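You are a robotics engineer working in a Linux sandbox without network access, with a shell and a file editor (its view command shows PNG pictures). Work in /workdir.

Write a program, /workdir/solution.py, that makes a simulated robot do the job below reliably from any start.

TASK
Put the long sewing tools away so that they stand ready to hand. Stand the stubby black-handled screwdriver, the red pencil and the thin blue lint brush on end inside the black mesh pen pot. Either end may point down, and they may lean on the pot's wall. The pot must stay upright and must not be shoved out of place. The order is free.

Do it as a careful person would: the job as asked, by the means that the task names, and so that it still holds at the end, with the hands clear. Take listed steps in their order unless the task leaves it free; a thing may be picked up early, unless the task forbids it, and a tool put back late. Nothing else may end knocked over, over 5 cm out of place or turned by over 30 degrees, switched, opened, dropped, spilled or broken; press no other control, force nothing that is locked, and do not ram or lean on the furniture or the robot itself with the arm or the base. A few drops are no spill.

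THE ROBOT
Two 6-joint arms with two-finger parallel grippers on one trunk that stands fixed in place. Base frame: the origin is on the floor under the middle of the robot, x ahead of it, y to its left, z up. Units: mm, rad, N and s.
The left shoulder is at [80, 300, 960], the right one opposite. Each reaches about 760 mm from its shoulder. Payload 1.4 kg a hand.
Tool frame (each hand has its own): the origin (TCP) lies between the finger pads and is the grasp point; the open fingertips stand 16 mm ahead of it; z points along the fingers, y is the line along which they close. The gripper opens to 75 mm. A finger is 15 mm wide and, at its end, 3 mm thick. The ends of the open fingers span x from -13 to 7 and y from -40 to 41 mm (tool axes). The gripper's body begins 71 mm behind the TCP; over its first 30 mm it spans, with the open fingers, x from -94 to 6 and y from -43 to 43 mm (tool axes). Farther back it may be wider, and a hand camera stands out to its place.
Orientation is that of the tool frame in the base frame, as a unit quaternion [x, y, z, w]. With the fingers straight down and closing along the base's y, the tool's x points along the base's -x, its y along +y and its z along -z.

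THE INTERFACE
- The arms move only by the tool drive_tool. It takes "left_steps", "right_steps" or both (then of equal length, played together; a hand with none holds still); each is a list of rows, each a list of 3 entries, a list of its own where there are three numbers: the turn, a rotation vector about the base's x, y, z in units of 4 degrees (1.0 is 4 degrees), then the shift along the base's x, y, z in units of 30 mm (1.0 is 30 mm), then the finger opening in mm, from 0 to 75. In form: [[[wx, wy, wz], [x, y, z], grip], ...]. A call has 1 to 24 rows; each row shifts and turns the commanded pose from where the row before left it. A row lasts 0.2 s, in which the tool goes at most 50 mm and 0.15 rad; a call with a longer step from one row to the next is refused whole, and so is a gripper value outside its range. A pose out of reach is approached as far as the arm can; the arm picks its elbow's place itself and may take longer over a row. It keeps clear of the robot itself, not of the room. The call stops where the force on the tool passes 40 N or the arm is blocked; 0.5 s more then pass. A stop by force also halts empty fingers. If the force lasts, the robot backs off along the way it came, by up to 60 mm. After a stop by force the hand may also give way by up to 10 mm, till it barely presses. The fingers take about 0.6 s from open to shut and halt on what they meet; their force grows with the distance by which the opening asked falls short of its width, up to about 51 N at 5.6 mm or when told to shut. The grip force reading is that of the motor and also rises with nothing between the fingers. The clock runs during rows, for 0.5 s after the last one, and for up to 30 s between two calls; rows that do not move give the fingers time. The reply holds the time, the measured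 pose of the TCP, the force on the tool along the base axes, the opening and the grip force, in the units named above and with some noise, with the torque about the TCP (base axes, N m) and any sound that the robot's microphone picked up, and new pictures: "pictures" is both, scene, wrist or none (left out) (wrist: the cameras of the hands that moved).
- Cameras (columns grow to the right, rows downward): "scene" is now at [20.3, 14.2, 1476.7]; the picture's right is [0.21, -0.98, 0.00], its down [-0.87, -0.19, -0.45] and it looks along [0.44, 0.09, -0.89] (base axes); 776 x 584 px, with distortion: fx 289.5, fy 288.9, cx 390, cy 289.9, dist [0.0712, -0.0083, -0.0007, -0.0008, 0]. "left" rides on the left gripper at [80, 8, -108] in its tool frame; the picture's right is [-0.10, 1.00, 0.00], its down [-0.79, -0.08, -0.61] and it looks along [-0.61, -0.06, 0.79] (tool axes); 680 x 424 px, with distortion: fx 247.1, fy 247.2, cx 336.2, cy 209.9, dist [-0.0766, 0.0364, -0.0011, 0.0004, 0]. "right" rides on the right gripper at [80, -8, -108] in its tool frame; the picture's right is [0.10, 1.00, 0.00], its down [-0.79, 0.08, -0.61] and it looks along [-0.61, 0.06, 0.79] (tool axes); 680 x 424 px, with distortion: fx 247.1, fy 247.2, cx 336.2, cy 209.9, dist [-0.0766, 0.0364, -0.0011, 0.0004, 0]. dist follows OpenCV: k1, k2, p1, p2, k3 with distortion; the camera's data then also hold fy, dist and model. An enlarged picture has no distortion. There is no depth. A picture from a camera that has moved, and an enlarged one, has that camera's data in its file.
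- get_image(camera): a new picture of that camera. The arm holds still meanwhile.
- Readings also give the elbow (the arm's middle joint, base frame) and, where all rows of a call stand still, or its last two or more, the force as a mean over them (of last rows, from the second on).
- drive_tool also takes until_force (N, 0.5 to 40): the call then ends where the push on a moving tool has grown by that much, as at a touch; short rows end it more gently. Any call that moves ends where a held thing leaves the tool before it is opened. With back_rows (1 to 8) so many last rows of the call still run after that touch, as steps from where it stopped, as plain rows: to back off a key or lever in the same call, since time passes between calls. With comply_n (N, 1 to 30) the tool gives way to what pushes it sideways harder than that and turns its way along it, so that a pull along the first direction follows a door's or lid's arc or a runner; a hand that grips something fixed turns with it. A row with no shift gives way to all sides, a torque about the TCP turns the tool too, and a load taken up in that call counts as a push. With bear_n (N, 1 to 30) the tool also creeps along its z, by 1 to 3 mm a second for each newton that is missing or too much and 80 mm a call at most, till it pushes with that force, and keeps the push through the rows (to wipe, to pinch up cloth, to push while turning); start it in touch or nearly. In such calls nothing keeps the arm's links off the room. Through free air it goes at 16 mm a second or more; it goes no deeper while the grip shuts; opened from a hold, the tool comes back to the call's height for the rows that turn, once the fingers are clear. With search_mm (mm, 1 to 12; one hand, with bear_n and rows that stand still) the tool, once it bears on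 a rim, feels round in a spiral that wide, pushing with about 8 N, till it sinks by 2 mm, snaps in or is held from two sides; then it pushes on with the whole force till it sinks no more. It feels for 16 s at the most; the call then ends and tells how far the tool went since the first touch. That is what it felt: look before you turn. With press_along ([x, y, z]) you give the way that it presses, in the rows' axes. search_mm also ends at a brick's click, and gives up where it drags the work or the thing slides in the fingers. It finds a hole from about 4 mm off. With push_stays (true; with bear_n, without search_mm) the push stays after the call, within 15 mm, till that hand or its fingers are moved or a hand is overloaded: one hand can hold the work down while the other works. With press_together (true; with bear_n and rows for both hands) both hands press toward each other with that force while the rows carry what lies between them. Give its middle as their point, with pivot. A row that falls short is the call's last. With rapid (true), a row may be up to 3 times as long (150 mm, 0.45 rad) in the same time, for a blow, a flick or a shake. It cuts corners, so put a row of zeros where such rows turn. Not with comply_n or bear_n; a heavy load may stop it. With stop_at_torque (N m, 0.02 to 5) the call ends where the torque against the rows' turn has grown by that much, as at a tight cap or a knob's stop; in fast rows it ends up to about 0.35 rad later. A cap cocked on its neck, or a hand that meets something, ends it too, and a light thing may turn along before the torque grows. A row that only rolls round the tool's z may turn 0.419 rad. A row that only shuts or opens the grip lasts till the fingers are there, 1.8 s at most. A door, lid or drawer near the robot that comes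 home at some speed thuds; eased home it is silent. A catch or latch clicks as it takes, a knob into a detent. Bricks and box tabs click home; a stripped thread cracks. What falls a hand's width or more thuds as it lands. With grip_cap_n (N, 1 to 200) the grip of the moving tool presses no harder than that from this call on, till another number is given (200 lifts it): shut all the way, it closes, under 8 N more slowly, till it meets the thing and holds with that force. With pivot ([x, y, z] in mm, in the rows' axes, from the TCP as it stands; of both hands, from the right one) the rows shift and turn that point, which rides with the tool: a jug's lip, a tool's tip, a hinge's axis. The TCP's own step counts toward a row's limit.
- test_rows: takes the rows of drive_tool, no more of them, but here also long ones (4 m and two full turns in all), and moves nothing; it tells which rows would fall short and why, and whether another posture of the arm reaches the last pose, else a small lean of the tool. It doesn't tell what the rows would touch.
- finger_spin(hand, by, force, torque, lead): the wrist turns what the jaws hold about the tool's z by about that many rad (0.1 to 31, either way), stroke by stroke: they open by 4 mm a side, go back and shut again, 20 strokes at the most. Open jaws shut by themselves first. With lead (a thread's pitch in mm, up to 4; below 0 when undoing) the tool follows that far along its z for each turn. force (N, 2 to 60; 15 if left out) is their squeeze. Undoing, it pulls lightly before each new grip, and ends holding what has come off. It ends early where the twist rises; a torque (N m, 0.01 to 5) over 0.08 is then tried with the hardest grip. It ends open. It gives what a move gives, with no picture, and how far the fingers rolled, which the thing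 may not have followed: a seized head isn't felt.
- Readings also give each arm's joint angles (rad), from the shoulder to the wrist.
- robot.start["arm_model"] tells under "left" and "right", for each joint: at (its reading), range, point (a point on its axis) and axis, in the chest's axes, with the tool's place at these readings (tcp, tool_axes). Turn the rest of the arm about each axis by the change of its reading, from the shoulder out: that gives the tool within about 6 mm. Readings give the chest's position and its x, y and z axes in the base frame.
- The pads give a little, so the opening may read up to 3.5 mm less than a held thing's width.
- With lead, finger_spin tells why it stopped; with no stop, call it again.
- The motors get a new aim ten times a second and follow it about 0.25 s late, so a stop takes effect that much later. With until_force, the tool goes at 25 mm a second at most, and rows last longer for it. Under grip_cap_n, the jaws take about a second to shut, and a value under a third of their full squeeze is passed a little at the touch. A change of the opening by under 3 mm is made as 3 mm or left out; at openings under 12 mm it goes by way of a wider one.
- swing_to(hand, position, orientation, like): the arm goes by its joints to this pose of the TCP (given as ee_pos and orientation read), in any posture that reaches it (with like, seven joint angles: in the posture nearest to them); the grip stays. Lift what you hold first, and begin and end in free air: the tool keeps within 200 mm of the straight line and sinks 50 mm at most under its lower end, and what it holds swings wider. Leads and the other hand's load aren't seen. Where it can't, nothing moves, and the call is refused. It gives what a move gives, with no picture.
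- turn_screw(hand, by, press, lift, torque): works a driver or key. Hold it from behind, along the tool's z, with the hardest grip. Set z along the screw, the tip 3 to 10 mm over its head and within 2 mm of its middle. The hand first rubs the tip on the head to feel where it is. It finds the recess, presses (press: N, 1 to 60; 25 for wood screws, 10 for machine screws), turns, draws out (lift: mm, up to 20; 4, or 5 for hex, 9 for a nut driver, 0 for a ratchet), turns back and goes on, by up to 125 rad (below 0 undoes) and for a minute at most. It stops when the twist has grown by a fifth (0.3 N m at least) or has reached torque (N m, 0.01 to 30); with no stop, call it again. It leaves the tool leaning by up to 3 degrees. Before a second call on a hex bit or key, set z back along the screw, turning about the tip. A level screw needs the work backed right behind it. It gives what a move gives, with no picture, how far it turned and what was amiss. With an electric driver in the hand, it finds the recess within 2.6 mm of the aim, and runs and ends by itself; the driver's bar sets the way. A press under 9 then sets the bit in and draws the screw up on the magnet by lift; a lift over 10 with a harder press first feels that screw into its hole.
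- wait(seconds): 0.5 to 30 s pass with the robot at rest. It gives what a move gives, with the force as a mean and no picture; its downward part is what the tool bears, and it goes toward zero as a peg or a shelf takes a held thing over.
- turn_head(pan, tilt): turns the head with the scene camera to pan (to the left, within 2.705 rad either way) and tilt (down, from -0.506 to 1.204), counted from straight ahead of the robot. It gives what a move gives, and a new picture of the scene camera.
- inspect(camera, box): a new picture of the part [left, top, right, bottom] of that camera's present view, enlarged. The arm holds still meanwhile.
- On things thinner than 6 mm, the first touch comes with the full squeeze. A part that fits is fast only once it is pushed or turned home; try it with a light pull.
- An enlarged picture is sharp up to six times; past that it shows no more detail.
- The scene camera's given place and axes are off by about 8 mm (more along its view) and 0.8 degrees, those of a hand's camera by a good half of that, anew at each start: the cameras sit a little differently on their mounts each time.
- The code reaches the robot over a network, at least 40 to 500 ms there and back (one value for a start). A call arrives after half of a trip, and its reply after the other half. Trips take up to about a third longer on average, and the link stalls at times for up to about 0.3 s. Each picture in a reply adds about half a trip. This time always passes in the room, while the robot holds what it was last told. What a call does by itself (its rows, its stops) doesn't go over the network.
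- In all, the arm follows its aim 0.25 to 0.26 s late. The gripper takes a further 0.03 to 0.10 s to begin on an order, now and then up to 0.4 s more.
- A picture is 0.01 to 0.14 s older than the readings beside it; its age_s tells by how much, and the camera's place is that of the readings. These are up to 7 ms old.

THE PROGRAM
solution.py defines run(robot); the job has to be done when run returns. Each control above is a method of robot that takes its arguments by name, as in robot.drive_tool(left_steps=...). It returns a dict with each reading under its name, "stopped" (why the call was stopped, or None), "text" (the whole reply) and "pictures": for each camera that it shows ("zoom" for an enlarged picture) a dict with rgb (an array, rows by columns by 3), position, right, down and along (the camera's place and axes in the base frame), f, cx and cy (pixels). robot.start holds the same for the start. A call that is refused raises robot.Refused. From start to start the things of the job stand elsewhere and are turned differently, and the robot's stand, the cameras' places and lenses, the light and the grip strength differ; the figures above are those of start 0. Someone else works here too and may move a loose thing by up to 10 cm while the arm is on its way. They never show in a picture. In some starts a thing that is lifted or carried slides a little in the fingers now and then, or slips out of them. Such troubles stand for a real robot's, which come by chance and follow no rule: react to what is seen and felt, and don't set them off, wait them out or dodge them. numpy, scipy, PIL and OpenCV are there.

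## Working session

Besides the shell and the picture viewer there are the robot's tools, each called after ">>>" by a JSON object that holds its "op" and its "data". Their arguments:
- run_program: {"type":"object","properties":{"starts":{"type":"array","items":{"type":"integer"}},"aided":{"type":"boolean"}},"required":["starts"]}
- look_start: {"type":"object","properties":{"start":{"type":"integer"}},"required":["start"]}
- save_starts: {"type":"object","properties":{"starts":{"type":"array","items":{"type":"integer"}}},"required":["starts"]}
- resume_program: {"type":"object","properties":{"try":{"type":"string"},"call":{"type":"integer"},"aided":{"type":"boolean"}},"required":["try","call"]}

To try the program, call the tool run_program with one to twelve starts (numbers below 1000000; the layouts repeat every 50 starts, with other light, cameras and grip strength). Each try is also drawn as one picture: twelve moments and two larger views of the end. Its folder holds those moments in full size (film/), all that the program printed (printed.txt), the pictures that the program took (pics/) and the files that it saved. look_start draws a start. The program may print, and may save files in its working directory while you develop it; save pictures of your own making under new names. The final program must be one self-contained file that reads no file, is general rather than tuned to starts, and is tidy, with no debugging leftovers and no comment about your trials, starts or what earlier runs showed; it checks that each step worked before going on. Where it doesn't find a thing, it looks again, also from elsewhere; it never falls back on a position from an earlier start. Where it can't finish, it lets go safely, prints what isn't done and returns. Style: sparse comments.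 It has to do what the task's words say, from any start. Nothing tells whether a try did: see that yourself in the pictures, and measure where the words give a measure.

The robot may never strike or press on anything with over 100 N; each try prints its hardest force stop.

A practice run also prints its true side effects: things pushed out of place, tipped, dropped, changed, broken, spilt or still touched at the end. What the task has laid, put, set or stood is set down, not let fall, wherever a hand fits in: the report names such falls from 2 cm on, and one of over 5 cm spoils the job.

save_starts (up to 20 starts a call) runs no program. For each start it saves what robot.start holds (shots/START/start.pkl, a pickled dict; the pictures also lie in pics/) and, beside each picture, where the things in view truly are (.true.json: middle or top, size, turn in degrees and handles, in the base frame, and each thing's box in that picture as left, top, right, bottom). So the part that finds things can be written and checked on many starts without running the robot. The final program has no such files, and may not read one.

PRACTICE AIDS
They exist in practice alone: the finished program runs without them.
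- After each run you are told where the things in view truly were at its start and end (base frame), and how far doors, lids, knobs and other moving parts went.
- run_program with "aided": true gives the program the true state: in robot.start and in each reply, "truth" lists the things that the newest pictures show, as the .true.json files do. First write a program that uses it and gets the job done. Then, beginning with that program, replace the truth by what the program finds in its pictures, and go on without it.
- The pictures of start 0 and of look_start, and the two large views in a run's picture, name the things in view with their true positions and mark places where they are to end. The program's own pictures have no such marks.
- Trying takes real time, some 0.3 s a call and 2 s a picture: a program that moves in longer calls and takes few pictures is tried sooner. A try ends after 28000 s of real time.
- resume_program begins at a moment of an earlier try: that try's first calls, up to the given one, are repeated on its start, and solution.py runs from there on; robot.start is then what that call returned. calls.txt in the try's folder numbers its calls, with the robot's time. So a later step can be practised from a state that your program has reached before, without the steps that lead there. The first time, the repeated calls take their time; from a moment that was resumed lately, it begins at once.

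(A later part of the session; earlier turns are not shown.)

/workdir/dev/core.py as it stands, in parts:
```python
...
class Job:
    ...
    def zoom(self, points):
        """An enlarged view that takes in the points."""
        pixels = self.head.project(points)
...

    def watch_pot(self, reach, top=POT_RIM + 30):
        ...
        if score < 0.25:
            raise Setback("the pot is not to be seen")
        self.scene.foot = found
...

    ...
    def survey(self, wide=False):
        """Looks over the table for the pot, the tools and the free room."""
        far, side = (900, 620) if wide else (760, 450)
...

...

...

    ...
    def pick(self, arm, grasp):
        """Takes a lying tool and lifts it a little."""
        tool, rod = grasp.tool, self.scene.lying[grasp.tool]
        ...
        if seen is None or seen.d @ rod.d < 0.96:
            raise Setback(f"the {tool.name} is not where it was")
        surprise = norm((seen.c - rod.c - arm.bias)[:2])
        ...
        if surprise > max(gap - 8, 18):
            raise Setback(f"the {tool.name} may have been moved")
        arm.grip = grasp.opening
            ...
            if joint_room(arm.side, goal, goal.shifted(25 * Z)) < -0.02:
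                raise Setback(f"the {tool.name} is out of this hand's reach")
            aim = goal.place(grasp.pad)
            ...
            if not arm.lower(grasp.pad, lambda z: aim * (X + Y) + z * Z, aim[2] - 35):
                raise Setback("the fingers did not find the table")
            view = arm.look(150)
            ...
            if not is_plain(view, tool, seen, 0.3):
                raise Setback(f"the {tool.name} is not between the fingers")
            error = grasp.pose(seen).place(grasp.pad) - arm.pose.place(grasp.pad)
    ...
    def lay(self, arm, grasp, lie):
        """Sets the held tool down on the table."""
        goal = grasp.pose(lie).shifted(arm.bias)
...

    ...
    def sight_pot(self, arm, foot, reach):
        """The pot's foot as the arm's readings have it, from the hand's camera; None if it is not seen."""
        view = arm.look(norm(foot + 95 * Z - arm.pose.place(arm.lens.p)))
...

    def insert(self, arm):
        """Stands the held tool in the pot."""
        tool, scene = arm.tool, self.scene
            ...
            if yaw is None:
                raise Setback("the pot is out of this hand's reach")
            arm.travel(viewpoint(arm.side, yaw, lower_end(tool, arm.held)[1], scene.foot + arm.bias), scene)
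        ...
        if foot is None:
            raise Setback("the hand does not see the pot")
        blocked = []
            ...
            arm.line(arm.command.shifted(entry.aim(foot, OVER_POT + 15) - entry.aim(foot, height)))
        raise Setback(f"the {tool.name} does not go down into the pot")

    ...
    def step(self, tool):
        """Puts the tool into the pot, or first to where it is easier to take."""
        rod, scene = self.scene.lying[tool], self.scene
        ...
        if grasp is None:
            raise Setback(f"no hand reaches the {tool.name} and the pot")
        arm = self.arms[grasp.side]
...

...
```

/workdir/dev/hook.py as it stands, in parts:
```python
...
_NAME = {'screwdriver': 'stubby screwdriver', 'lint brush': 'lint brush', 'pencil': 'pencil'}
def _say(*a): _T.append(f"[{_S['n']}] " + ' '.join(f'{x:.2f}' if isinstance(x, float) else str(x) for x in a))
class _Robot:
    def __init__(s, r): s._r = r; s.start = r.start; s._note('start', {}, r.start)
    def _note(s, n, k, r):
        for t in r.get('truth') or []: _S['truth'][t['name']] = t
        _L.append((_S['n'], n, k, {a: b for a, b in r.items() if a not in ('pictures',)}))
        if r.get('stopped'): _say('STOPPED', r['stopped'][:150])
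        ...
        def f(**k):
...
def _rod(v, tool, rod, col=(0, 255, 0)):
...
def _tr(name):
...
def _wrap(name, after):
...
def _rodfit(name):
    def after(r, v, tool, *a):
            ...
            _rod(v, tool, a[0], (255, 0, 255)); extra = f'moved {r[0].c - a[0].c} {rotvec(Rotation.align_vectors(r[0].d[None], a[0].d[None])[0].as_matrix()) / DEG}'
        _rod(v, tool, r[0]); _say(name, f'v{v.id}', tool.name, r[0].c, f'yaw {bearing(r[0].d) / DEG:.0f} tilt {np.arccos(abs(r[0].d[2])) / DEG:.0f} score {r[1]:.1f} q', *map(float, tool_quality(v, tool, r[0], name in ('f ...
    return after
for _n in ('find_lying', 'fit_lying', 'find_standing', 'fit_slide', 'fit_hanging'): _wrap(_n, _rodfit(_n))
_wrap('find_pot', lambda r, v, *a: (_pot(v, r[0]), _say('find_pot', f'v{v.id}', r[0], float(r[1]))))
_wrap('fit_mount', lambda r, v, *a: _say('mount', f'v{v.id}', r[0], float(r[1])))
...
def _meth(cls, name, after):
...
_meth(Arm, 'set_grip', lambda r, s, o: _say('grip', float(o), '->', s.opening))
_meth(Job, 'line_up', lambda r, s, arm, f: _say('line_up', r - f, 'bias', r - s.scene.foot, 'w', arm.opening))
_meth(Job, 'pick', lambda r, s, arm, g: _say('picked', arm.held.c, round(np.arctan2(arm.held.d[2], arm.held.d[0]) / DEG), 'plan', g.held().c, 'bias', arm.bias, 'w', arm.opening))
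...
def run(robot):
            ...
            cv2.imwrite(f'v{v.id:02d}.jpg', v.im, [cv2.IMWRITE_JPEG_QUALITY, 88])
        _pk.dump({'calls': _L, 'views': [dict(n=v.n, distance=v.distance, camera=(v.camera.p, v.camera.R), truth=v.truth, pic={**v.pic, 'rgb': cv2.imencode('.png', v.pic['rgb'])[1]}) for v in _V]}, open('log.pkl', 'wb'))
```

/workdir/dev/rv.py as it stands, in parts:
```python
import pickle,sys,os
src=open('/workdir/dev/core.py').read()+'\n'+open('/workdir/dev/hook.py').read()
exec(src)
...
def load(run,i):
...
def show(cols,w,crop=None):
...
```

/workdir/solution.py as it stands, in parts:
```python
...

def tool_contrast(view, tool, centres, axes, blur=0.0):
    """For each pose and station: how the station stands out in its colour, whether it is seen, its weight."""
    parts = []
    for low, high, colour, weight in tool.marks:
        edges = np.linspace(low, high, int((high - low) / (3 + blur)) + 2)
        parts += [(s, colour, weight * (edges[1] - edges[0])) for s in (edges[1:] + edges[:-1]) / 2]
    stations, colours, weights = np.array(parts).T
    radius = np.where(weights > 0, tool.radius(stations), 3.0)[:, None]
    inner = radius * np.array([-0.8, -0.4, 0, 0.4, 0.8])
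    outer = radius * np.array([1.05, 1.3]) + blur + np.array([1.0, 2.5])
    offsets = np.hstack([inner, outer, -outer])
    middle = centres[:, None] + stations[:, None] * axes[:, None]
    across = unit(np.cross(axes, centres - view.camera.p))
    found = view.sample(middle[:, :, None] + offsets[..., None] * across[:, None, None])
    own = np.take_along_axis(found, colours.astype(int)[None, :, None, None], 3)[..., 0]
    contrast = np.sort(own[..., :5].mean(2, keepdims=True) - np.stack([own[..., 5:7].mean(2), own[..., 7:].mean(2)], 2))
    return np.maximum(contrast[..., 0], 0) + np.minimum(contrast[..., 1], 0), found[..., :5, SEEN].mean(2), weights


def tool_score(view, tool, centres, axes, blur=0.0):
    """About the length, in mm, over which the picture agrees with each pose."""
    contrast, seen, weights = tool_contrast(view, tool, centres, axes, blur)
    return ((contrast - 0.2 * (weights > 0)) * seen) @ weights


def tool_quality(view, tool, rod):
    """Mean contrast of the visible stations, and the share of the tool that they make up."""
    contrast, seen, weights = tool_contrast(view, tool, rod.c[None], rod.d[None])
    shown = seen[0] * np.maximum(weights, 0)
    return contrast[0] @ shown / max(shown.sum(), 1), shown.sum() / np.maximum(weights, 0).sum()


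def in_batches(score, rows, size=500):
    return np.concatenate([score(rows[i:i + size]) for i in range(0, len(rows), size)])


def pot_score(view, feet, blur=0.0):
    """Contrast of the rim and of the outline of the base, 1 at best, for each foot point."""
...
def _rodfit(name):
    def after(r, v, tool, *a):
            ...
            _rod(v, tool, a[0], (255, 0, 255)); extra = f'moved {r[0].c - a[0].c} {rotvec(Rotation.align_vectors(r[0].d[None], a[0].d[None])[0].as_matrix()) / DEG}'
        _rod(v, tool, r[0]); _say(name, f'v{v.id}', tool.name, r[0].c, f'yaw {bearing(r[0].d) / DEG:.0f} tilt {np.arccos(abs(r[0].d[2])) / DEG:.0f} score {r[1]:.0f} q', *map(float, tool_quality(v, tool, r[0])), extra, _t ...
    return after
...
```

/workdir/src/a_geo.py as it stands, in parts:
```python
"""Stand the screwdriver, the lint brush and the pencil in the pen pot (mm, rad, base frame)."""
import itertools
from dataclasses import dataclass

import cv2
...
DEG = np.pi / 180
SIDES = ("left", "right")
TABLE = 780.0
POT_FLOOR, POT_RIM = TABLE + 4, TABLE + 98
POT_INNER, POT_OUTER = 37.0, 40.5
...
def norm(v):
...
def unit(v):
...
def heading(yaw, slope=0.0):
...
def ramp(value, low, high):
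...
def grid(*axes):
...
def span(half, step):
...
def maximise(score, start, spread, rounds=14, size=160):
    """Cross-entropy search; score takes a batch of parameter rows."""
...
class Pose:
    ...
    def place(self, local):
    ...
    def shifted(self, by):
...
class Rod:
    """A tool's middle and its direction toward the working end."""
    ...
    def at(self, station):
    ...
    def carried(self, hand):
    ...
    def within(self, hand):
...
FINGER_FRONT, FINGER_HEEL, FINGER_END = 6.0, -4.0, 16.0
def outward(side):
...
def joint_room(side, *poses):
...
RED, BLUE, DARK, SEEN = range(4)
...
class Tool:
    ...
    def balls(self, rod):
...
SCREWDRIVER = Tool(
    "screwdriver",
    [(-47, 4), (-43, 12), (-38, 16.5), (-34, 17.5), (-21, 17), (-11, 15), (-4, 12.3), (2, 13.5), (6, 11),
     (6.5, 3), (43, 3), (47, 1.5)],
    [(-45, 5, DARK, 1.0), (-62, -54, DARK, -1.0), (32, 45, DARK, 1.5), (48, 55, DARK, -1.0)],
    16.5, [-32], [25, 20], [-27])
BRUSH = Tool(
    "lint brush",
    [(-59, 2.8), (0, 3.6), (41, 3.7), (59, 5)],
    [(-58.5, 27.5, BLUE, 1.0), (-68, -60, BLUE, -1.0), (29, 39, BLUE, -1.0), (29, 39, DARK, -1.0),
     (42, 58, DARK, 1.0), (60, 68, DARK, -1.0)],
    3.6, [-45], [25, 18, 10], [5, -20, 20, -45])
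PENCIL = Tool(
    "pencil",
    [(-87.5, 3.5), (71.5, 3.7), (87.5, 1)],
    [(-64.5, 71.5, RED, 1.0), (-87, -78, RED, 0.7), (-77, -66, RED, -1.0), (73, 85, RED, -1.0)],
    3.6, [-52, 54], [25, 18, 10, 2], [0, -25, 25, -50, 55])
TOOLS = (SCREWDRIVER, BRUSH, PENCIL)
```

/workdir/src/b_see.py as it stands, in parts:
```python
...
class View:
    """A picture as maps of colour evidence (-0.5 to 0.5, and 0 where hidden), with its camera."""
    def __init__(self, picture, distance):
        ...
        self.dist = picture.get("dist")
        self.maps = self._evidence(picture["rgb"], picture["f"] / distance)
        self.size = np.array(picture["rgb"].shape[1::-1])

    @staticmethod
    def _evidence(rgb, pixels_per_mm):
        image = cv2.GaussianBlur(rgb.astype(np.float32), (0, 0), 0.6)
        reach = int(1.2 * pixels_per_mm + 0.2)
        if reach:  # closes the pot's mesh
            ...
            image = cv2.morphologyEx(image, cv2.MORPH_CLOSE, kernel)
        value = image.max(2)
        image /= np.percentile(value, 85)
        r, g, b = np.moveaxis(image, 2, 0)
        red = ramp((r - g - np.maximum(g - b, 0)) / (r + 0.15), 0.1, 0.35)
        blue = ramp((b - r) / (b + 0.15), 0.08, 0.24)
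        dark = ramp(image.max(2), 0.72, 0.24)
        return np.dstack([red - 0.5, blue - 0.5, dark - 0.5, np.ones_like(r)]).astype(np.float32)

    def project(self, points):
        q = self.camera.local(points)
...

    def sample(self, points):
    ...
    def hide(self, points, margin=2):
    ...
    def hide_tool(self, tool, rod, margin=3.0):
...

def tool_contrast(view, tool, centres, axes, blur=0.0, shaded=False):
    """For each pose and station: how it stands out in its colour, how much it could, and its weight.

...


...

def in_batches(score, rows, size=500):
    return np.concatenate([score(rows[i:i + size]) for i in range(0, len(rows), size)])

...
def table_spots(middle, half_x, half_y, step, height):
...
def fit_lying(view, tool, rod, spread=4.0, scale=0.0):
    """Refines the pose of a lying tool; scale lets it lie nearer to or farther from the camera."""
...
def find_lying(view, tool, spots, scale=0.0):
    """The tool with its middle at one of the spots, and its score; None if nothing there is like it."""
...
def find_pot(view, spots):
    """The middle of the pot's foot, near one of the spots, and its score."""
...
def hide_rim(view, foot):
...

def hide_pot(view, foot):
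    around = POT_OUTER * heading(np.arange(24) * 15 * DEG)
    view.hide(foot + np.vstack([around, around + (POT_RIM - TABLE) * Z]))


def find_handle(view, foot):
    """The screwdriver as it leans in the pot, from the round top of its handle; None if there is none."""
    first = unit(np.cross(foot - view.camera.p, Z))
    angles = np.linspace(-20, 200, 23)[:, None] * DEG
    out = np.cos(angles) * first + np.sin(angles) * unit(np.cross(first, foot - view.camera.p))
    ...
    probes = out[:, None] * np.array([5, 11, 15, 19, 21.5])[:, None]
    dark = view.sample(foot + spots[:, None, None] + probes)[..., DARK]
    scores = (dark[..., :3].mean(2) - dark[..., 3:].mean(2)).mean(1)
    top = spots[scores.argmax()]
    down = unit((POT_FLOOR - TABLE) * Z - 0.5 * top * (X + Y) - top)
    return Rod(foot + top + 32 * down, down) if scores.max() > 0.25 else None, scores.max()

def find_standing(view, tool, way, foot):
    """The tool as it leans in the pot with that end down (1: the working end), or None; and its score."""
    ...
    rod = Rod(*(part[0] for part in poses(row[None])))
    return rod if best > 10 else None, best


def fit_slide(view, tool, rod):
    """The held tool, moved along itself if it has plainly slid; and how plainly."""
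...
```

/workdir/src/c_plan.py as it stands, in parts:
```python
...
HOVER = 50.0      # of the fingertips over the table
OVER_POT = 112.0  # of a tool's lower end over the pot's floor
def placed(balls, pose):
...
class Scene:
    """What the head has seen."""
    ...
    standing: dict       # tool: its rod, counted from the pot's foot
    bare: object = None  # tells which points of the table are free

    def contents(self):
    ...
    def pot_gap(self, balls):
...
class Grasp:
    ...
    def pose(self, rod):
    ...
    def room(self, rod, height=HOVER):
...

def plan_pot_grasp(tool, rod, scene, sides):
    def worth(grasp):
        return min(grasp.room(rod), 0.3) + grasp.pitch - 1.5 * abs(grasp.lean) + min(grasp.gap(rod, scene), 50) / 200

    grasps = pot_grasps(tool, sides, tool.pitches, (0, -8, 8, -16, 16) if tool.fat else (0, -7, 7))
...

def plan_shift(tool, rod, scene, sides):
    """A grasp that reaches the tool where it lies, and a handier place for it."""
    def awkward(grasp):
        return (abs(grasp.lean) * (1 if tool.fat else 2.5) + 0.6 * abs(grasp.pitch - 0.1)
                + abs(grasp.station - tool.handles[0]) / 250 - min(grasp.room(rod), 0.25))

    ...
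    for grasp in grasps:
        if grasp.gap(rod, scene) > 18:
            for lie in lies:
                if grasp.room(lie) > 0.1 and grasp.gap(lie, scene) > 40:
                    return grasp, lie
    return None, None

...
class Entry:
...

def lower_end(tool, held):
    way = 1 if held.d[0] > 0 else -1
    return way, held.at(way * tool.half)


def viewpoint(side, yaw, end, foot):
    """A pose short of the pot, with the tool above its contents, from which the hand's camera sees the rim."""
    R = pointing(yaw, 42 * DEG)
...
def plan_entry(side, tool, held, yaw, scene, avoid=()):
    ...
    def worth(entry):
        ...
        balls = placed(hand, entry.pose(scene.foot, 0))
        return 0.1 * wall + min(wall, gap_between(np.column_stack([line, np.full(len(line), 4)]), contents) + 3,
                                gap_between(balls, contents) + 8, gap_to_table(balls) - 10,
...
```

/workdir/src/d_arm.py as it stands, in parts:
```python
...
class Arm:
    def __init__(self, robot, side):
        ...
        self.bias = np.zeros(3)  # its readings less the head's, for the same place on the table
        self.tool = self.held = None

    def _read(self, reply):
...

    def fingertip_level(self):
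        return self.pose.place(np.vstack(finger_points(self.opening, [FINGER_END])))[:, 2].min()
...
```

View /workdir/dev/t.png

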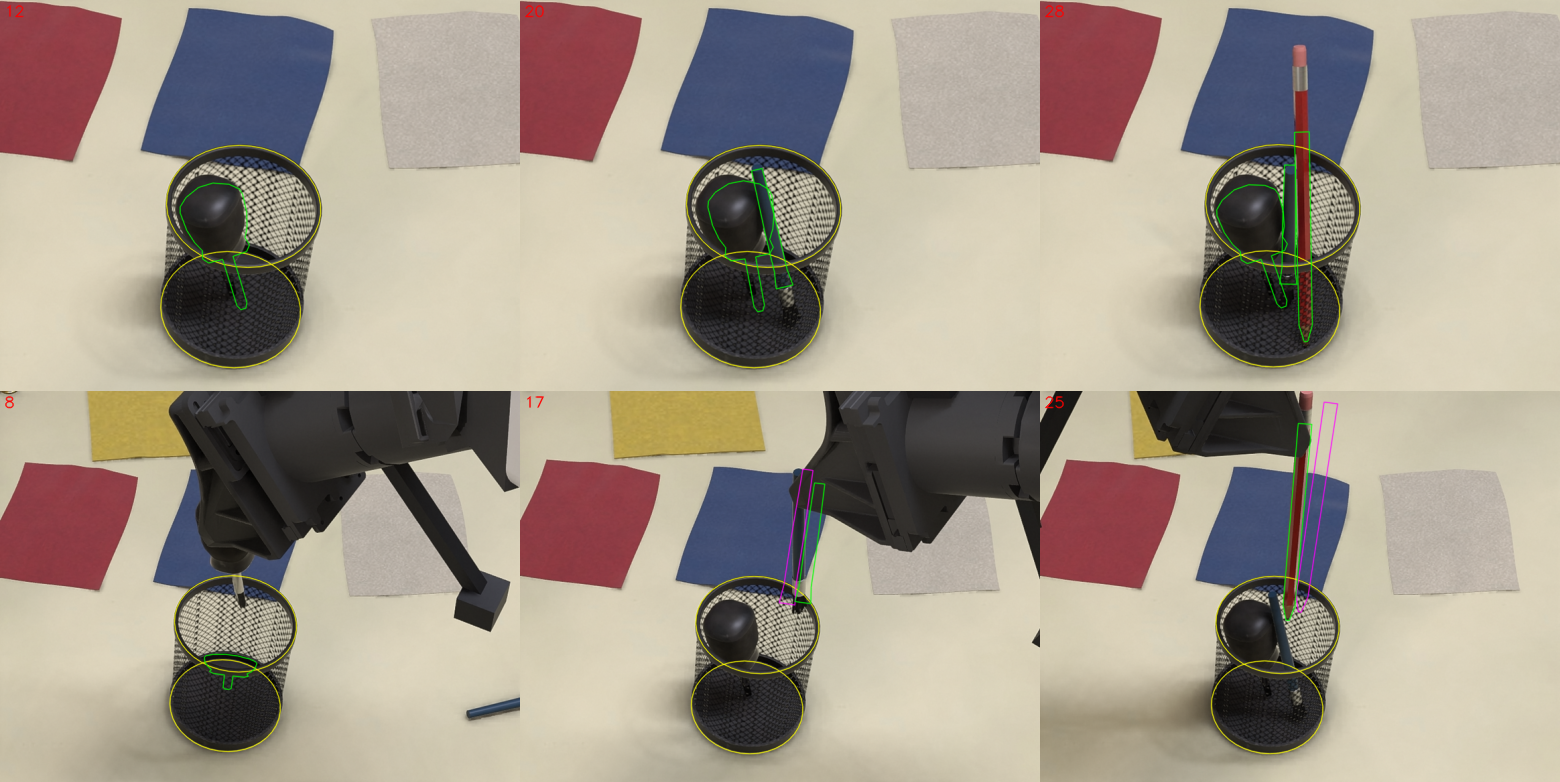

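```bash
cd /workdir; python3 - <<'E'
s=open('src/b_see.py').read()
s=s.replace('''        self.maps = self._evidence(picture["rgb"], picture["f"] / distance)
''','''        self.image = cv2.GaussianBlur(picture["rgb"].astype(np.float32), (0, 0), 0.6)
        self.maps = self._evidence(self.image.copy(), picture["f"] / distance)
''').replace('''    def _evidence(rgb, pixels_per_mm):
        image = cv2.GaussianBlur(rgb.astype(np.float32), (0, 0), 0.6)
''','''    def _evidence(image, pixels_per_mm):
''').replace('''        value = image.max(2)
        image /= np.percentile(value, 85)
''','''        image /= np.percentile(image.max(2), 85)
''').replace("dark = ramp(image.max(2), 0.72, 0.24)","dark = ramp(image.max(2), 0.72, 0.24) * (1 - 0.7 * np.maximum(red, blue))")
s=s.replace('''    def project(self, points):''','''    def show_change(self, earlier):
        """Replaces every colour's evidence by that of a change since an earlier picture of the same part."""
        now, then = self.image + 20, earlier.image + 20
        ratio = np.log(now / then)
        change = cv2.GaussianBlur(norm(ratio - np.median(ratio, axis=(0, 1))), (0, 0), 1.0)
        self.maps[..., :SEEN] = ramp(change, 0.2, 0.7)[..., None] - 0.5

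    def project(self, points):''')
old=s[s.index("def tool_contrast"):s.index("def in_batches")]
new='''def tool_contrast(view, tool, centres, axes, blur=0.0):
    """For each pose and station: how the station stands out in its colour, whether it is seen, its weight."""
    parts = []
    for low, high, colour, weight in tool.marks:
        edges = np.linspace(low, high, int((high - low) / (3 + blur)) + 2)
        parts += [(s, colour, weight * (edges[1] - edges[0])) for s in (edges[1:] + edges[:-1]) / 2]
    stations, colours, weights = np.array(parts).T
    radius = np.where(weights > 0, tool.radius(stations), 3.0)[:, None]
    inner = radius * np.array([-0.8, -0.4, 0, 0.4, 0.8])
    outer = radius * np.array([1.05, 1.3]) + blur + np.array([1.0, 2.5])
    middle = centres[:, None] + stations[:, None] * axes[:, None]
    across = unit(np.cross(axes, centres - view.camera.p))
    found = view.sample(middle[:, :, None] + np.hstack([inner, outer, -outer])[..., None] * across[:, None, None])
    own = np.take_along_axis(found, colours.astype(int)[None, :, None, None], 3)[..., 0]
    steps = own[..., :5].mean(2) - np.stack([own[..., 5:7].mean(2), own[..., 7:].mean(2)])
    return np.maximum(steps.min(0), 0) + np.minimum(steps.max(0), 0), found[..., :5, SEEN].mean(2), weights


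def tool_score(view, tool, centres, axes, blur=0.0):
    """About the length, in mm across the line of sight, over which the picture agrees with each pose."""
    contrast, seen, weights = tool_contrast(view, tool, centres, axes, blur)
    return ((contrast - 0.15 * (weights > 0)) * seen) @ weights * norm(np.cross(axes, unit(centres - view.camera.p)))


def tool_quality(view, tool, rod):
    """Mean contrast of the visible stations, and the share of the tool that they make up."""
    contrast, seen, weights = tool_contrast(view, tool, rod.c[None], rod.d[None])
    shown = seen[0] * np.maximum(weights, 0)
    return contrast[0] @ shown / max(shown.sum(), 1), shown.sum() / np.maximum(weights, 0).sum()


def is_plain(view, tool, rod, least=0.5):
    contrast, share = tool_quality(view, tool, rod)
    return contrast > 0.33 and share > least


'''
s=s.replace(old,new)
s=s.replace('''def hide_pot(view, foot):
    around = POT_OUTER * heading(np.arange(24) * 15 * DEG)
    view.hide(foot + np.vstack([around, around + (POT_RIM - TABLE) * Z]))
''','''def hide_pot(view, foot, height=POT_RIM - TABLE):
    around = POT_OUTER * heading(np.arange(24) * 15 * DEG)
    view.hide(foot + np.vstack([around, around + height * Z]))
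''')
s=s.replace('''    first = unit(np.cross(foot - view.camera.p, Z))
''','''    view = copy.deepcopy(view)
    hide_pot(view, foot, 8)
    first = unit(np.cross(foot - view.camera.p, Z))
''').replace('''    dark = view.sample(foot + spots[:, None, None] + probes)[..., DARK]
    scores = (dark[..., :3].mean(2) - dark[..., 3:].mean(2)).mean(1)
''','''    found = view.sample(foot + spots[:, None, None] + probes)
    dark = found[..., DARK]
    scores = ((dark[..., :3].mean(2) - dark[..., 3:].mean(2)) * found[..., 2, SEEN]).mean(1)
''').replace("if scores.max() > 0.25 else None","if scores.max() > 0.2 else None").replace("return rod if best > 10 else None","return rod if best > 7 else None")
s=s[:s.index("def fit_slide")]+'''def fit_carried(view, tool, held, hand):
    """From the change in the head's view: how the tool sits in the fingers, the hand's offset, and the score."""
    way, _ = lower_end(tool, held)
    marks = [(max(tool.half - 90, -20), tool.half - 1, 1.0), (tool.half + 2, tool.half + 14, -1.0)]
    outline = replace(tool, marks=[(*sorted((way * a, way * b)), DARK, weight) for a, b, weight in marks])
    station = (FINGER_END * Z - held.c) @ held.d
    spread = np.array([3.5, 3.5, 5.0, (9 if tool.fat else 4) * DEG])

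    def in_hand(rows):
        axes = Rotation.from_rotvec(rows[:, 3:] * Y).apply(held.d)
        return held.at(station) + (rows[:, 2:3] - station) * axes, axes

    def score(rows, blur=0.0):
        centres, axes = in_hand(rows)
        centres = hand.place(centres) + rows[:, :1] * X + rows[:, 1:2] * Y
        return tool_score(view, outline, centres, axes @ hand.R.T, blur) - np.log1p((rows / spread) ** 2).sum(1)

    rows = grid(span(6, 6), span(9, 3), span(24, 6), span(5, 0.4) * spread[3])
    row, best = maximise(score, rows[in_batches(lambda r: score(r, 1.0), rows).argmax()], 0.6 * spread, 20)
    return Rod(*(part[0] for part in in_hand(row[None]))), row[0] * X + row[1] * Y, best
'''
open('src/b_see.py','w').write(s)
s=open('src/a_geo.py').read()
s=s.replace("import itertools\nfrom dataclasses import dataclass\n","import copy\nimport itertools\nfrom collections import Counter\nfrom dataclasses import dataclass, replace\n")
s+='''

def lower_end(tool, held):
    """Which end of a held tool goes down (1: the working end), and where that end is in the tool frame."""
    way = 1 if held.d[0] > 0 else -1
    return way, held.at(way * tool.half)
'''
open('src/a_geo.py','w').write(s)
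s=open('src/c_plan.py').read()
old=s[s.index("def lower_end"):s.index("def viewpoint")]
s=s.replace(old,'')
s=s.replace("def plan_pot_grasp(tool, rod, scene, sides):","def plan_pot_grasp(tool, rod, scene, sides, failed):")
s=s.replace("        return min(grasp.room(rod), 0.3) + grasp.pitch - 1.5 * abs(grasp.lean) + min(grasp.gap(rod, scene), 50) / 200\n","""        return (min(grasp.room(rod), 0.3) + grasp.pitch - 1.5 * abs(grasp.lean) + min(grasp.gap(rod, scene), 50) / 200
                - 0.2 * failed.count(grasp))
""")
s=s.replace("def plan_shift(tool, rod, scene, sides):","def plan_shift(tool, rod, scene, sides, failed):")
s=s.replace("- min(grasp.room(rod), 0.25))","- min(grasp.room(rod), 0.25) + 0.3 * failed.count(grasp))")
s=s.replace('''        if grasp.gap(rod, scene) > 18:
            for lie in lies:
                if grasp.room(lie) > 0.1 and grasp.gap(lie, scene) > 40:
                    return grasp, lie
''','''        lie = grasp.gap(rod, scene) > 18 and plan_lie(grasp, lies, scene)
        if lie:
            return grasp, lie
''').replace('''def plan_shift(''','''def plan_lie(grasp, lies, scene):
    return next((lie for lie in lies if grasp.room(lie) > 0.1 and grasp.gap(lie, scene) > 40), None)


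def plan_shift(''')
s=s.replace("        return 0.1 * wall + min(wall,","        return 0.25 * wall + min(wall,")
open('src/c_plan.py','w').write(s)
s=open('src/d_arm.py').read()
s=s.replace("        self.tool = self.held = None\n","        self.grasp = self.tool = self.held = None\n")
open('src/d_arm.py','w').write(s)
E
cat > src/e_job.py <<'E'


# ---------------------------------------------------------------- the job

class Job:
    def __init__(self, robot):
        self.robot = robot
        self.arms = {side: Arm(robot, side) for side in SIDES}
        self.head = self.scene = None
        self.inserted = {}  # tool: which end went down
        self.failed = []    # grasps that did not work

    # ------------------------------------------------------------ looking

    def aim_head(self, pan=0.0, tilt=0.95):
        self.head = View(self.robot.turn_head(pan=pan, tilt=tilt)["pictures"]["scene"], 850)

    def zoom(self, points):
        """An enlarged view that takes in the points."""
        pixels = self.head.project(points)
        middle, size = (pixels.min(0) + pixels.max(0)) / 2, self.head.size
        half = size / 2 * np.clip((np.ptp(pixels, axis=0) / size).max(), 1 / 8, 1)
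        middle = np.clip(middle, half, size - half)
        box = [int(round(v)) for v in (*(middle - half), *(middle + half))]
        picture = self.robot.inspect(camera="scene", box=box)["pictures"]["zoom"]
        return View(picture, norm(points.mean(0) - self.head.camera.p))

    def watch_pot(self, around, reach):
        """Finds the pot again within reach of that place; the view, and how far the pot has moved."""
        corners = np.array([-1, 1]) * (reach + 50)
        view = self.zoom(np.vstack([around + grid(corners, corners, [0, 100]), around + 210 * Z]))
        foot, score = find_pot(view, table_spots(around, reach, reach, 4, TABLE))
        if score < 0.22:
            raise Setback("the pot is not to be seen")
        moved, self.scene.foot = norm(foot - self.scene.foot), foot
        return view, moved

    def find_contents(self, view, foot):
        view = copy.deepcopy(view)
        hide_rim(view, foot)
        for tool, way in self.inserted.items():
            rod, _ = find_standing(view, tool, way, foot)
            if rod is not None:
                self.scene.standing[tool] = Rod(rod.c - foot, rod.d)

    def survey(self, far=760, wide=450):
        """Looks over the table for the pot, the tools and the free room."""
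        views = [self.zoom(grid([290, far], [-60 * sign, wide * sign], [TABLE, POT_RIM])) for sign in (1, -1)]
        region = [(far + 290) / 2, 0], (far - 290) / 2, wide
        foot, score = max((find_pot(view, table_spots(*region, 5, TABLE)) for view in views), key=lambda f: f[1])
        if score < 0.22:
            raise Setback("the pot is not to be seen")

        def bare(points):
            found = np.array([view.sample(points * (X + Y) + TABLE * Z) for view in views])
            seen = found[..., SEEN] > 0.99
            return seen.any(0) & ~(seen & (found[..., :SEEN].max(-1) > -0.15)).any(0)

        scene = self.scene = Scene(foot, {}, self.scene.standing if self.scene else {}, bare)
        if self.inserted:
            self.find_contents(self.watch_pot(foot, 12)[0], scene.foot)
        for view in views:
            self.find_tools(view, scene.foot, region)

    def find_tools(self, view, foot, region):
        """Notes the tools that lie on the table in this view."""
        scene = self.scene
        hide_pot(view, foot)
        for tool, rod in scene.standing.items():
            view.hide_tool(tool, Rod(rod.c + foot, rod.d))
        for tool in TOOLS:
            rod, score = find_lying(view, tool, table_spots(*region, 3, TABLE + tool.axis_height))
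            if score > scene.scores.get(tool, 0.3 * tool.half):
                scene.lying[tool], scene.scores[tool] = Rod(rod.c + scene.foot - foot, rod.d), score
                scene.standing.pop(tool, None)
                self.inserted.pop(tool, None)

    def search(self, tool):
        """Looks for a missing tool over more of the table, then with each hand's camera from beside the pot."""
        def is_found():
            return tool in self.scene.lying or tool in self.scene.standing

        self.aim_head(tilt=0.85)
        self.survey(900, 620)
        for arm in self.arms.values():
            if is_found():
                return
            foot = self.scene.foot + arm.bias
            yaw = -outward(arm.side) * 60 * DEG
            arm.grip = 60.0
            arm.travel(viewpoint(arm.side, yaw, 190 * Z, foot), self.scene)
            view = arm.look(300)
            foot, score = find_pot(view, foot + grid(span(44, 4), span(44, 4), span(20, 4)))
            if score > 0.13:
                self.find_contents(view, foot)
                self.find_tools(view, foot, (foot, 300, 400))
            self.park(arm)

    # ------------------------------------------------------------ on the table

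    def park(self, arm):
        if norm(arm.pose.p - arm.parking().p) > 25:
            arm.travel(arm.parking(), self.scene)

    def spot_from_above(self, arm, grasp):
        """Hovers over a lying tool and returns its pose as the arm's readings have it."""
        tool, rod = grasp.tool, self.scene.lying[grasp.tool]
        gap = grasp.gap(rod, self.scene)
        hover = grasp.pose(rod).shifted(HOVER * Z)
        away = max(40 - gap, 0) * unit((hover.place(-60 * (X + Z)) - self.scene.foot) * (X + Y))
        arm.grip = 60.0
        arm.travel(max((hover.shifted(by) for by in (away + arm.bias, away, 0 * Z)),
                       key=lambda pose: joint_room(arm.side, pose) > 0), self.scene)
        view = arm.look(200, calibrate=True)
        seen, _ = find_lying(view, tool, table_spots(rod.c + arm.bias, 50, 50, 2, rod.c[2]), 0.04)
        if seen is None or seen.d @ rod.d < 0.96:
            raise Setback(f"the {tool.name} is not where it was")
        surprise = norm((seen.c - rod.c - arm.bias)[:2])
        arm.bias = (seen.c - rod.c) * (X + Y)
        if surprise > max(gap - 8, 18):
            raise Setback(f"the {tool.name} may have been moved")
        return seen

    def straddle(self, arm, grasp, rod):
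        """Sets the open fingers on the table on both sides of the tool; returns its pose as seen from there."""
        tool = grasp.tool
        arm.grip = grasp.opening
        for _ in range(3):
            goal = grasp.pose(rod)
            if joint_room(arm.side, goal, goal.shifted(25 * Z)) < -0.02:
                raise Setback(f"the {tool.name} is out of this hand's reach")
            arm.reach(goal.shifted(34 * Z), grasp.pad, 3.0, 3)
            arm.shift(-14 * Z)
            if not arm.touch_down(grasp.pad, goal.place(grasp.pad)):
                raise Setback("the fingers did not find the table")
            view = arm.look(150)
            level = arm.fingertip_level() + tool.axis_height
            rod, _ = fit_lying(view, tool, Rod(rod.c * (X + Y) + level * Z, rod.d))
            if not is_plain(view, tool, rod, 0.3):
                raise Setback(f"the {tool.name} is not between the fingers")
            error = rod.at(grasp.station) - arm.pose.place(grasp.pad)
            if abs(error @ rod.d) < (4.5 if tool.fat else 6) and abs(error @ np.cross(Z, rod.d)) < 7:
                break
        return rod

    def pick(self, arm, grasp):
        """Takes a lying tool and lifts it a little."""
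        tool = grasp.tool
        rod = self.straddle(arm, grasp, self.spot_from_above(arm, grasp))
        if tool.fat:
            arm.rise(grasp.pad, rod.c[2])
        elif abs(grasp.lean) > 10 * DEG:
            arm.set_grip(15.0)
            arm.shift(-5 * Z)
        arm.set_grip(0.0)
        held = rod.within(arm.pose)
        arm.grasp, arm.tool, arm.held = grasp, tool, Rod(held.c * (X + Z), unit(held.d * (X + Z)))
        arm.shift(45 * Z, 8.0)

    def lay(self, arm, lie):
        """Sets the held tool down on the table."""
        grasp = arm.grasp
        goal = grasp.pose(lie).shifted(arm.bias)
        arm.travel(goal.shifted(40 * Z), self.scene)
        arm.shift(-18 * Z)
        arm.touch_down(grasp.pad, goal.place(grasp.pad))
        arm.let_go(grasp.opening)

    # ------------------------------------------------------------ at the pot

    def sight_pot(self, arm, foot, reach):
        """The pot's foot as the arm's readings have it, from the hand's camera; None if it is not seen."""
        view = arm.look(norm(foot + 95 * Z - arm.pose.place(arm.lens.p)))
        view.hide_tool(arm.tool, arm.held.carried(arm.pose), 1.0)
        found, score = find_pot(view, foot + grid(span(reach, 4), span(reach, 4), span(min(reach, 20), 4)))
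        return found if score > 0.13 else None

    def line_up(self, arm):
        """Brings the held tool over the pot; returns the fingers' heading and the pot's foot in the arm's readings."""
        tool, scene = arm.tool, self.scene
        for _ in range(4):
            around = scene.foot
            yaw = plan_heading(arm.side, tool, arm.held, around, self.head.camera.p)
            if yaw is None:
                raise Setback("the pot is out of this hand's reach")
            arm.travel(viewpoint(arm.side, yaw, lower_end(tool, arm.held)[1], around + arm.bias), scene)
            before, moved = self.watch_pot(around, 112)
            if moved > 4:
                self.find_contents(before, scene.foot)
            if moved > 20:
                continue
            foot = self.sight_pot(arm, scene.foot + arm.bias, 44)
            if foot is None:
                raise Setback("the hand does not see the pot")
            entry = plan_entry(arm.side, tool, arm.held, yaw, scene)
            arm.line(entry.pose(foot, OVER_POT + (25 if entry.room(arm.side, foot + 20 * Z) > 0 else 8)), 15.0)
            arm.reach(entry.pose(foot, OVER_POT), entry.end, 3.0, 2)
            view, moved = self.watch_pot(around, 112)
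            if moved < 4:
                view.show_change(before)
                held, offset, score = fit_carried(view, tool, arm.held, arm.pose.shifted(scene.foot - foot))
                if score > 4:
                    arm.held, foot = held, foot - offset
                return yaw, foot
        raise Setback("the pot does not stay in its place")

    def insert(self, arm):
        """Stands the held tool in the pot."""
        tool, blocked = arm.tool, []
        yaw, foot = self.line_up(arm)

        def descend(height, step):
            floor = foot[2] + entry.spot[2]
            return arm.lower(entry.end, lambda z: entry.aim(foot, z - floor), floor + height, step)

        for _ in range(4):
            entry = plan_entry(arm.side, tool, arm.held, yaw, self.scene, blocked)
            arm.reach(entry.pose(foot, OVER_POT), entry.end, 2.0, 4)
            borne = descend(62, 8.0)
            if tool.fat and not borne:
                nearer = self.sight_pot(arm, foot, 12)
                foot = foot if nearer is None else nearer
                arm.reach(entry.pose(foot, 56), entry.end, 2.0, 4)
            borne = borne or descend(14, 8.0) or descend(-16, 4.0)
            height = arm.pose.place(entry.end)[2] - entry.aim(foot, 0)[2]
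            if height < 16:
                self.inserted[tool] = lower_end(tool, arm.held)[0]
                arm.let_go(arm.opening + (9 if tool.fat else 14))
                return
            blocked.append(entry.aim(0 * foot, 84))
            arm.shift(entry.aim(foot, OVER_POT + 18) - entry.aim(foot, height))
        raise Setback(f"the {tool.name} does not go down into the pot")

    # ------------------------------------------------------------ the whole

    def reaching_sides(self, tool):
        held = pot_grasps(tool, SIDES, tool.pitches)[0].held()
        return [side for side in SIDES
                if plan_heading(side, tool, held, self.scene.foot, self.head.camera.p) is not None]

    def advance(self, tool):
        """Puts the tool into the pot, or first to where it is easier to take."""
        task = tool, self.scene.lying[tool], self.scene, self.reaching_sides(tool), self.failed
        grasp, lie = plan_pot_grasp(*task), None
        if grasp is None:
            grasp, lie = plan_shift(*task)
        if grasp is None:
            raise Setback(f"no hand reaches the {tool.name} and the pot")
        arm = self.arms[grasp.side]
        self.failed.append(grasp)
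        self.pick(arm, grasp)
        if lie is None:
            self.insert(arm)
        else:
            self.lay(arm, lie)
        self.failed.pop()

    def clear_hands(self):
        """Sets down whatever is still held and parks both arms."""
        for arm in self.arms.values():
            if arm.tool:
                was = self.scene.lying[arm.tool]
                if self.scene.pot_gap(placed(arm.balls(), arm.pose.shifted(-arm.bias))) < 10:
                    arm.shift(max(POT_RIM + 30 - placed(arm.balls(), arm.pose)[:, 2].min(), 0) * Z)
                lies = free_lies(arm.tool, was, self.scene, self.reaching_sides(arm.tool) or SIDES)
                self.lay(arm, plan_lie(arm.grasp, lies, self.scene) or was)
            elif self.scene and arm.fingertip_level() < POT_RIM - 5:
                arm.let_go(max(arm.opening, 20))
            self.park(arm)

    def work(self):
        """Returns the tools that are not seen to stand in the pot."""
        tries = Counter()
        for _ in range(30):
            try:
                self.clear_hands()
                if self.head is None:
                    self.aim_head()
                self.survey()
                tool = next((tool for tool in TOOLS if tool not in self.scene.standing and tries[tool] < 8), None)
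                if tool is None:
                    break
                tries[tool] += 1
                if tool not in self.scene.lying:
                    tries[tool] += 3
                    self.search(tool)
                if tool in self.scene.lying:
                    self.advance(tool)
            except (Setback, self.robot.Refused) as setback:
                print(f"Trying again: {setback}")
        return [tool for tool in TOOLS if not self.scene or tool not in self.scene.standing]


def run(robot):
    left_over = Job(robot).work()
    for tool in left_over:
        print(f"Not done: the {tool.name} is not seen to stand in the pot.")
    if not left_over:
        print("All three tools stand in the pot.")
E
python3 - <<'E'
s=open('/workdir/src/d_arm.py').read()
s=s.replace('''    def fingertip_level(self):''','''    def touch_down(self, point, place):
        return self.lower(point, lambda z: place * (X + Y) + z * Z, place[2] - 35)

    def rise(self, point, height):
        """Raises the point to that height from a touch, which first takes the press and the play out."""
        for extra in (12, 3, 2, 2, 2, 2):
            short = height - self.pose.place(point)[2]
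            if short < 1.5:
                return
            self.shift((0.7 * short + extra) * Z)

    def let_go(self, opening):
        self.tool = None
        self.set_grip(opening)
        self.shift(65 * Z)

    def fingertip_level(self):''')
open('/workdir/src/d_arm.py','w').write(s)
s=open('/workdir/src/c_plan.py').read()
s=s.replace('''    bare: object = None  # tells which points of the table are free
''','''    bare: object         # tells which points of the table are free
    scores: dict = field(default_factory=dict)  # of the lying tools' fits
''')
open('/workdir/src/c_plan.py','w').write(s)
s=open('/workdir/src/a_geo.py').read()
s=s.replace("import dataclass, replace","import dataclass, field, replace")
open('/workdir/src/a_geo.py','w').write(s)
s=open('/workdir/dev/hook.py').read()
s=s.replace("for _n in ('find_lying', 'fit_lying', 'find_standing', 'fit_slide', 'fit_hanging'): _wrap(_n, _rodfit(_n))","""for _n in ('find_lying', 'fit_lying', 'find_standing'): _wrap(_n, _rodfit(_n))
def _carried(r, v, tool, held, hand):
    a, b = held.carried(hand), r[0].carried(hand.shifted(r[1])); v.im[..., 2] = np.maximum(v.im[..., 2], (v.maps[..., 0] + .5) * 160)
    _rod(v, tool, a, (255, 0, 255)); _rod(v, tool, b); e = lower_end(tool, held)[0] * tool.half
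    _say('carried', f'v{v.id}', 'score', float(r[2]), 'offset', r[1][:2], 'slide', float((r[0].c - held.c) @ held.d), 'pivot', float(np.cross(held.d, r[0].d)[1] / DEG), 'tip moved', b.at(e) - a.at(e), _tr(_NAME[tool.name]), 'mine', b.c)
    v.args = (tool.name, held.c, held.d, hand.p, hand.R)
_wrap('fit_carried', _carried)
View.__deepcopy__ = lambda s, m: (lambda c: (c.__dict__.update(s.__dict__), setattr(c, 'maps', s.maps.copy()), c)[-1])(object.__new__(View))""")
s=s.replace("tool_quality(v, tool, r[0], name in ('fit_slide', 'fit_hanging'))","tool_quality(v, tool, r[0])")
s=s.replace("_meth(Job, 'line_up', lambda r, s, arm, f: _say('line_up', r - f, 'bias', r - s.scene.foot, 'w', arm.opening))","_meth(Job, 'line_up', lambda r, s, arm: _say('line_up bias', r[1] - s.scene.foot, 'w', arm.opening))")
s=s.replace("def __init__(s, r): s._r = r;","def __init__(s, r): s._r = r; s.Refused = r.Refused;")
s=s.replace("dict(n=v.n,","dict(n=v.n, args=getattr(v, 'args', None),")
s=s.replace("""_say('find_pot', f'v{v.id}', r[0], float(r[1]))))""","""r[1] > .36 and len(a[0]) > 9000 and v.pic.get('dist') is None or _say('find_pot', f'v{v.id}', r[0], float(r[1]))))""")
open('/workdir/dev/hook.py','w').write(s)
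E
cat > dev/t10.py <<'E'
from rv import *
R='006_start13'
for i,ts in((12,[SCREWDRIVER]),(20,[SCREWDRIVER,BRUSH]),(28,TOOLS),(8,TOOLS),(6,TOOLS)):
    v=load(R,i);f,_=find_pot(v,table_spots([505,-72],12,12,4,TABLE));hide_rim(v,f)
    for t in ts: find_standing(v,t,1,f)
for i,t,c in((1,SCREWDRIVER,[530,0]),(2,SCREWDRIVER,[530,0]),(2,BRUSH,[530,0]),(1,PENCIL,[530,0]),(3,SCREWDRIVER,[403,-227]),(13,BRUSH,[509,-311]),(21,PENCIL,[534,197])):
    v=load(R,i);v.skip=1
    if i<3: hide_pot(v,np.array([507.7,-72.6,780]))
    find_lying(v,t,table_spots(c,*((230,450,3) if i<3 else (50,50,2)),TABLE+t.axis_height),0.04*(i>2))
show(3,520)
E
python3 dev/build.py dev/hook.py; python3 dev/t10.py | cut -c1-150
```

```text
[0] find_pot v12 [505.3 -72.1 780. ] 0.49
[0] find_standing v12 screwdriver [510.3 -65.8 831. ] yaw -129 tilt 21 score 0.7 q 0.23 0.97  true [508.0, -71.0, 832.0] yaw -107.0 tilt 73
[0] find_pot v20 [504.8 -72.  780. ] 0.49
[0] find_standing v20 screwdriver [509.8 -65.8 831. ] yaw -129 tilt 21 score 0.6 q 0.21 0.97  true [508.0, -71.0, 832.0] yaw -107.0 tilt 73
[0] find_standing v20 lint brush [510.1 -81.6 835. ] yaw -150 tilt 30 score 24.4 q 0.42 0.85  true [500.0, -87.0, 841.0] yaw -130.0 tilt 73
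[0] find_pot v28 [505.8 -71.6 780. ] 0.48
[0] find_standing v28 screwdriver [510.2 -64.7 831.1] yaw -122 tilt 21 score 0.5 q 0.21 0.94  true [508.0, -71.0, 832.0] yaw -107.0 tilt 73
[0] find_standing v28 lint brush None 3.75
[0] find_standing v28 pencil [483.7 -82.2 870.9] yaw -123 tilt 7 score 55.5 q 0.85 0.89  true [520.0, -91.0, 857.0] yaw -174.0 tilt 84
[0] find_pot v8 [507.5 -72.9 780. ] 0.53
[0] find_standing v8 screwdriver None 0.13
[0] find_standing v8 lint brush None -0.08
[0] find_standing v8 pencil None -0.10
[0] find_pot v6 [507.1 -72.8 780. ] 0.53
[0] find_standing v6 screwdriver None 0.14
[0] find_standing v6 lint brush None -0.06
[0] find_standing v6 pencil None -0.09
[0] find_lying v2 screwdriver [ 402.3 -219.9  796.5] yaw 78 tilt 90 score 26.3 q 0.53 1.00  true [403.0, -227.0, 796.0] yaw 74.0 tilt 0
[0] find_lying v2 lint brush [ 511.5 -306.5  783.6] yaw -75 tilt 90 score 64.4 q 0.87 1.00  true [509.0, -311.0, 784.0] yaw -75.0 tilt 0
[0] find_lying v1 pencil [536.1 203.3 783.6] yaw -85 tilt 90 score 103.7 q 0.89 1.00  true [534.0, 197.0, 784.0] yaw -85.0 tilt 0
[0] find_lying v3 screwdriver [ 405.4 -227.2  798. ] yaw 73 tilt 90 score 40.6 q 0.73 1.00  true [403.0, -227.0, 796.0] yaw 74.0 tilt 0
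[0] find_lying v13 lint brush [ 505.3 -311.1  772.1] yaw -77 tilt 90 score 51.5 q 0.69 1.00  true [509.0, -311.0, 784.0] yaw -75.0 tilt 0
[0] find_lying v21 pencil [531.9 196.5 774.7] yaw -87 tilt 90 score 99.8 q 0.87 1.00  true [534.0, 197.0, 784.0] yaw -85.0 tilt 0
```

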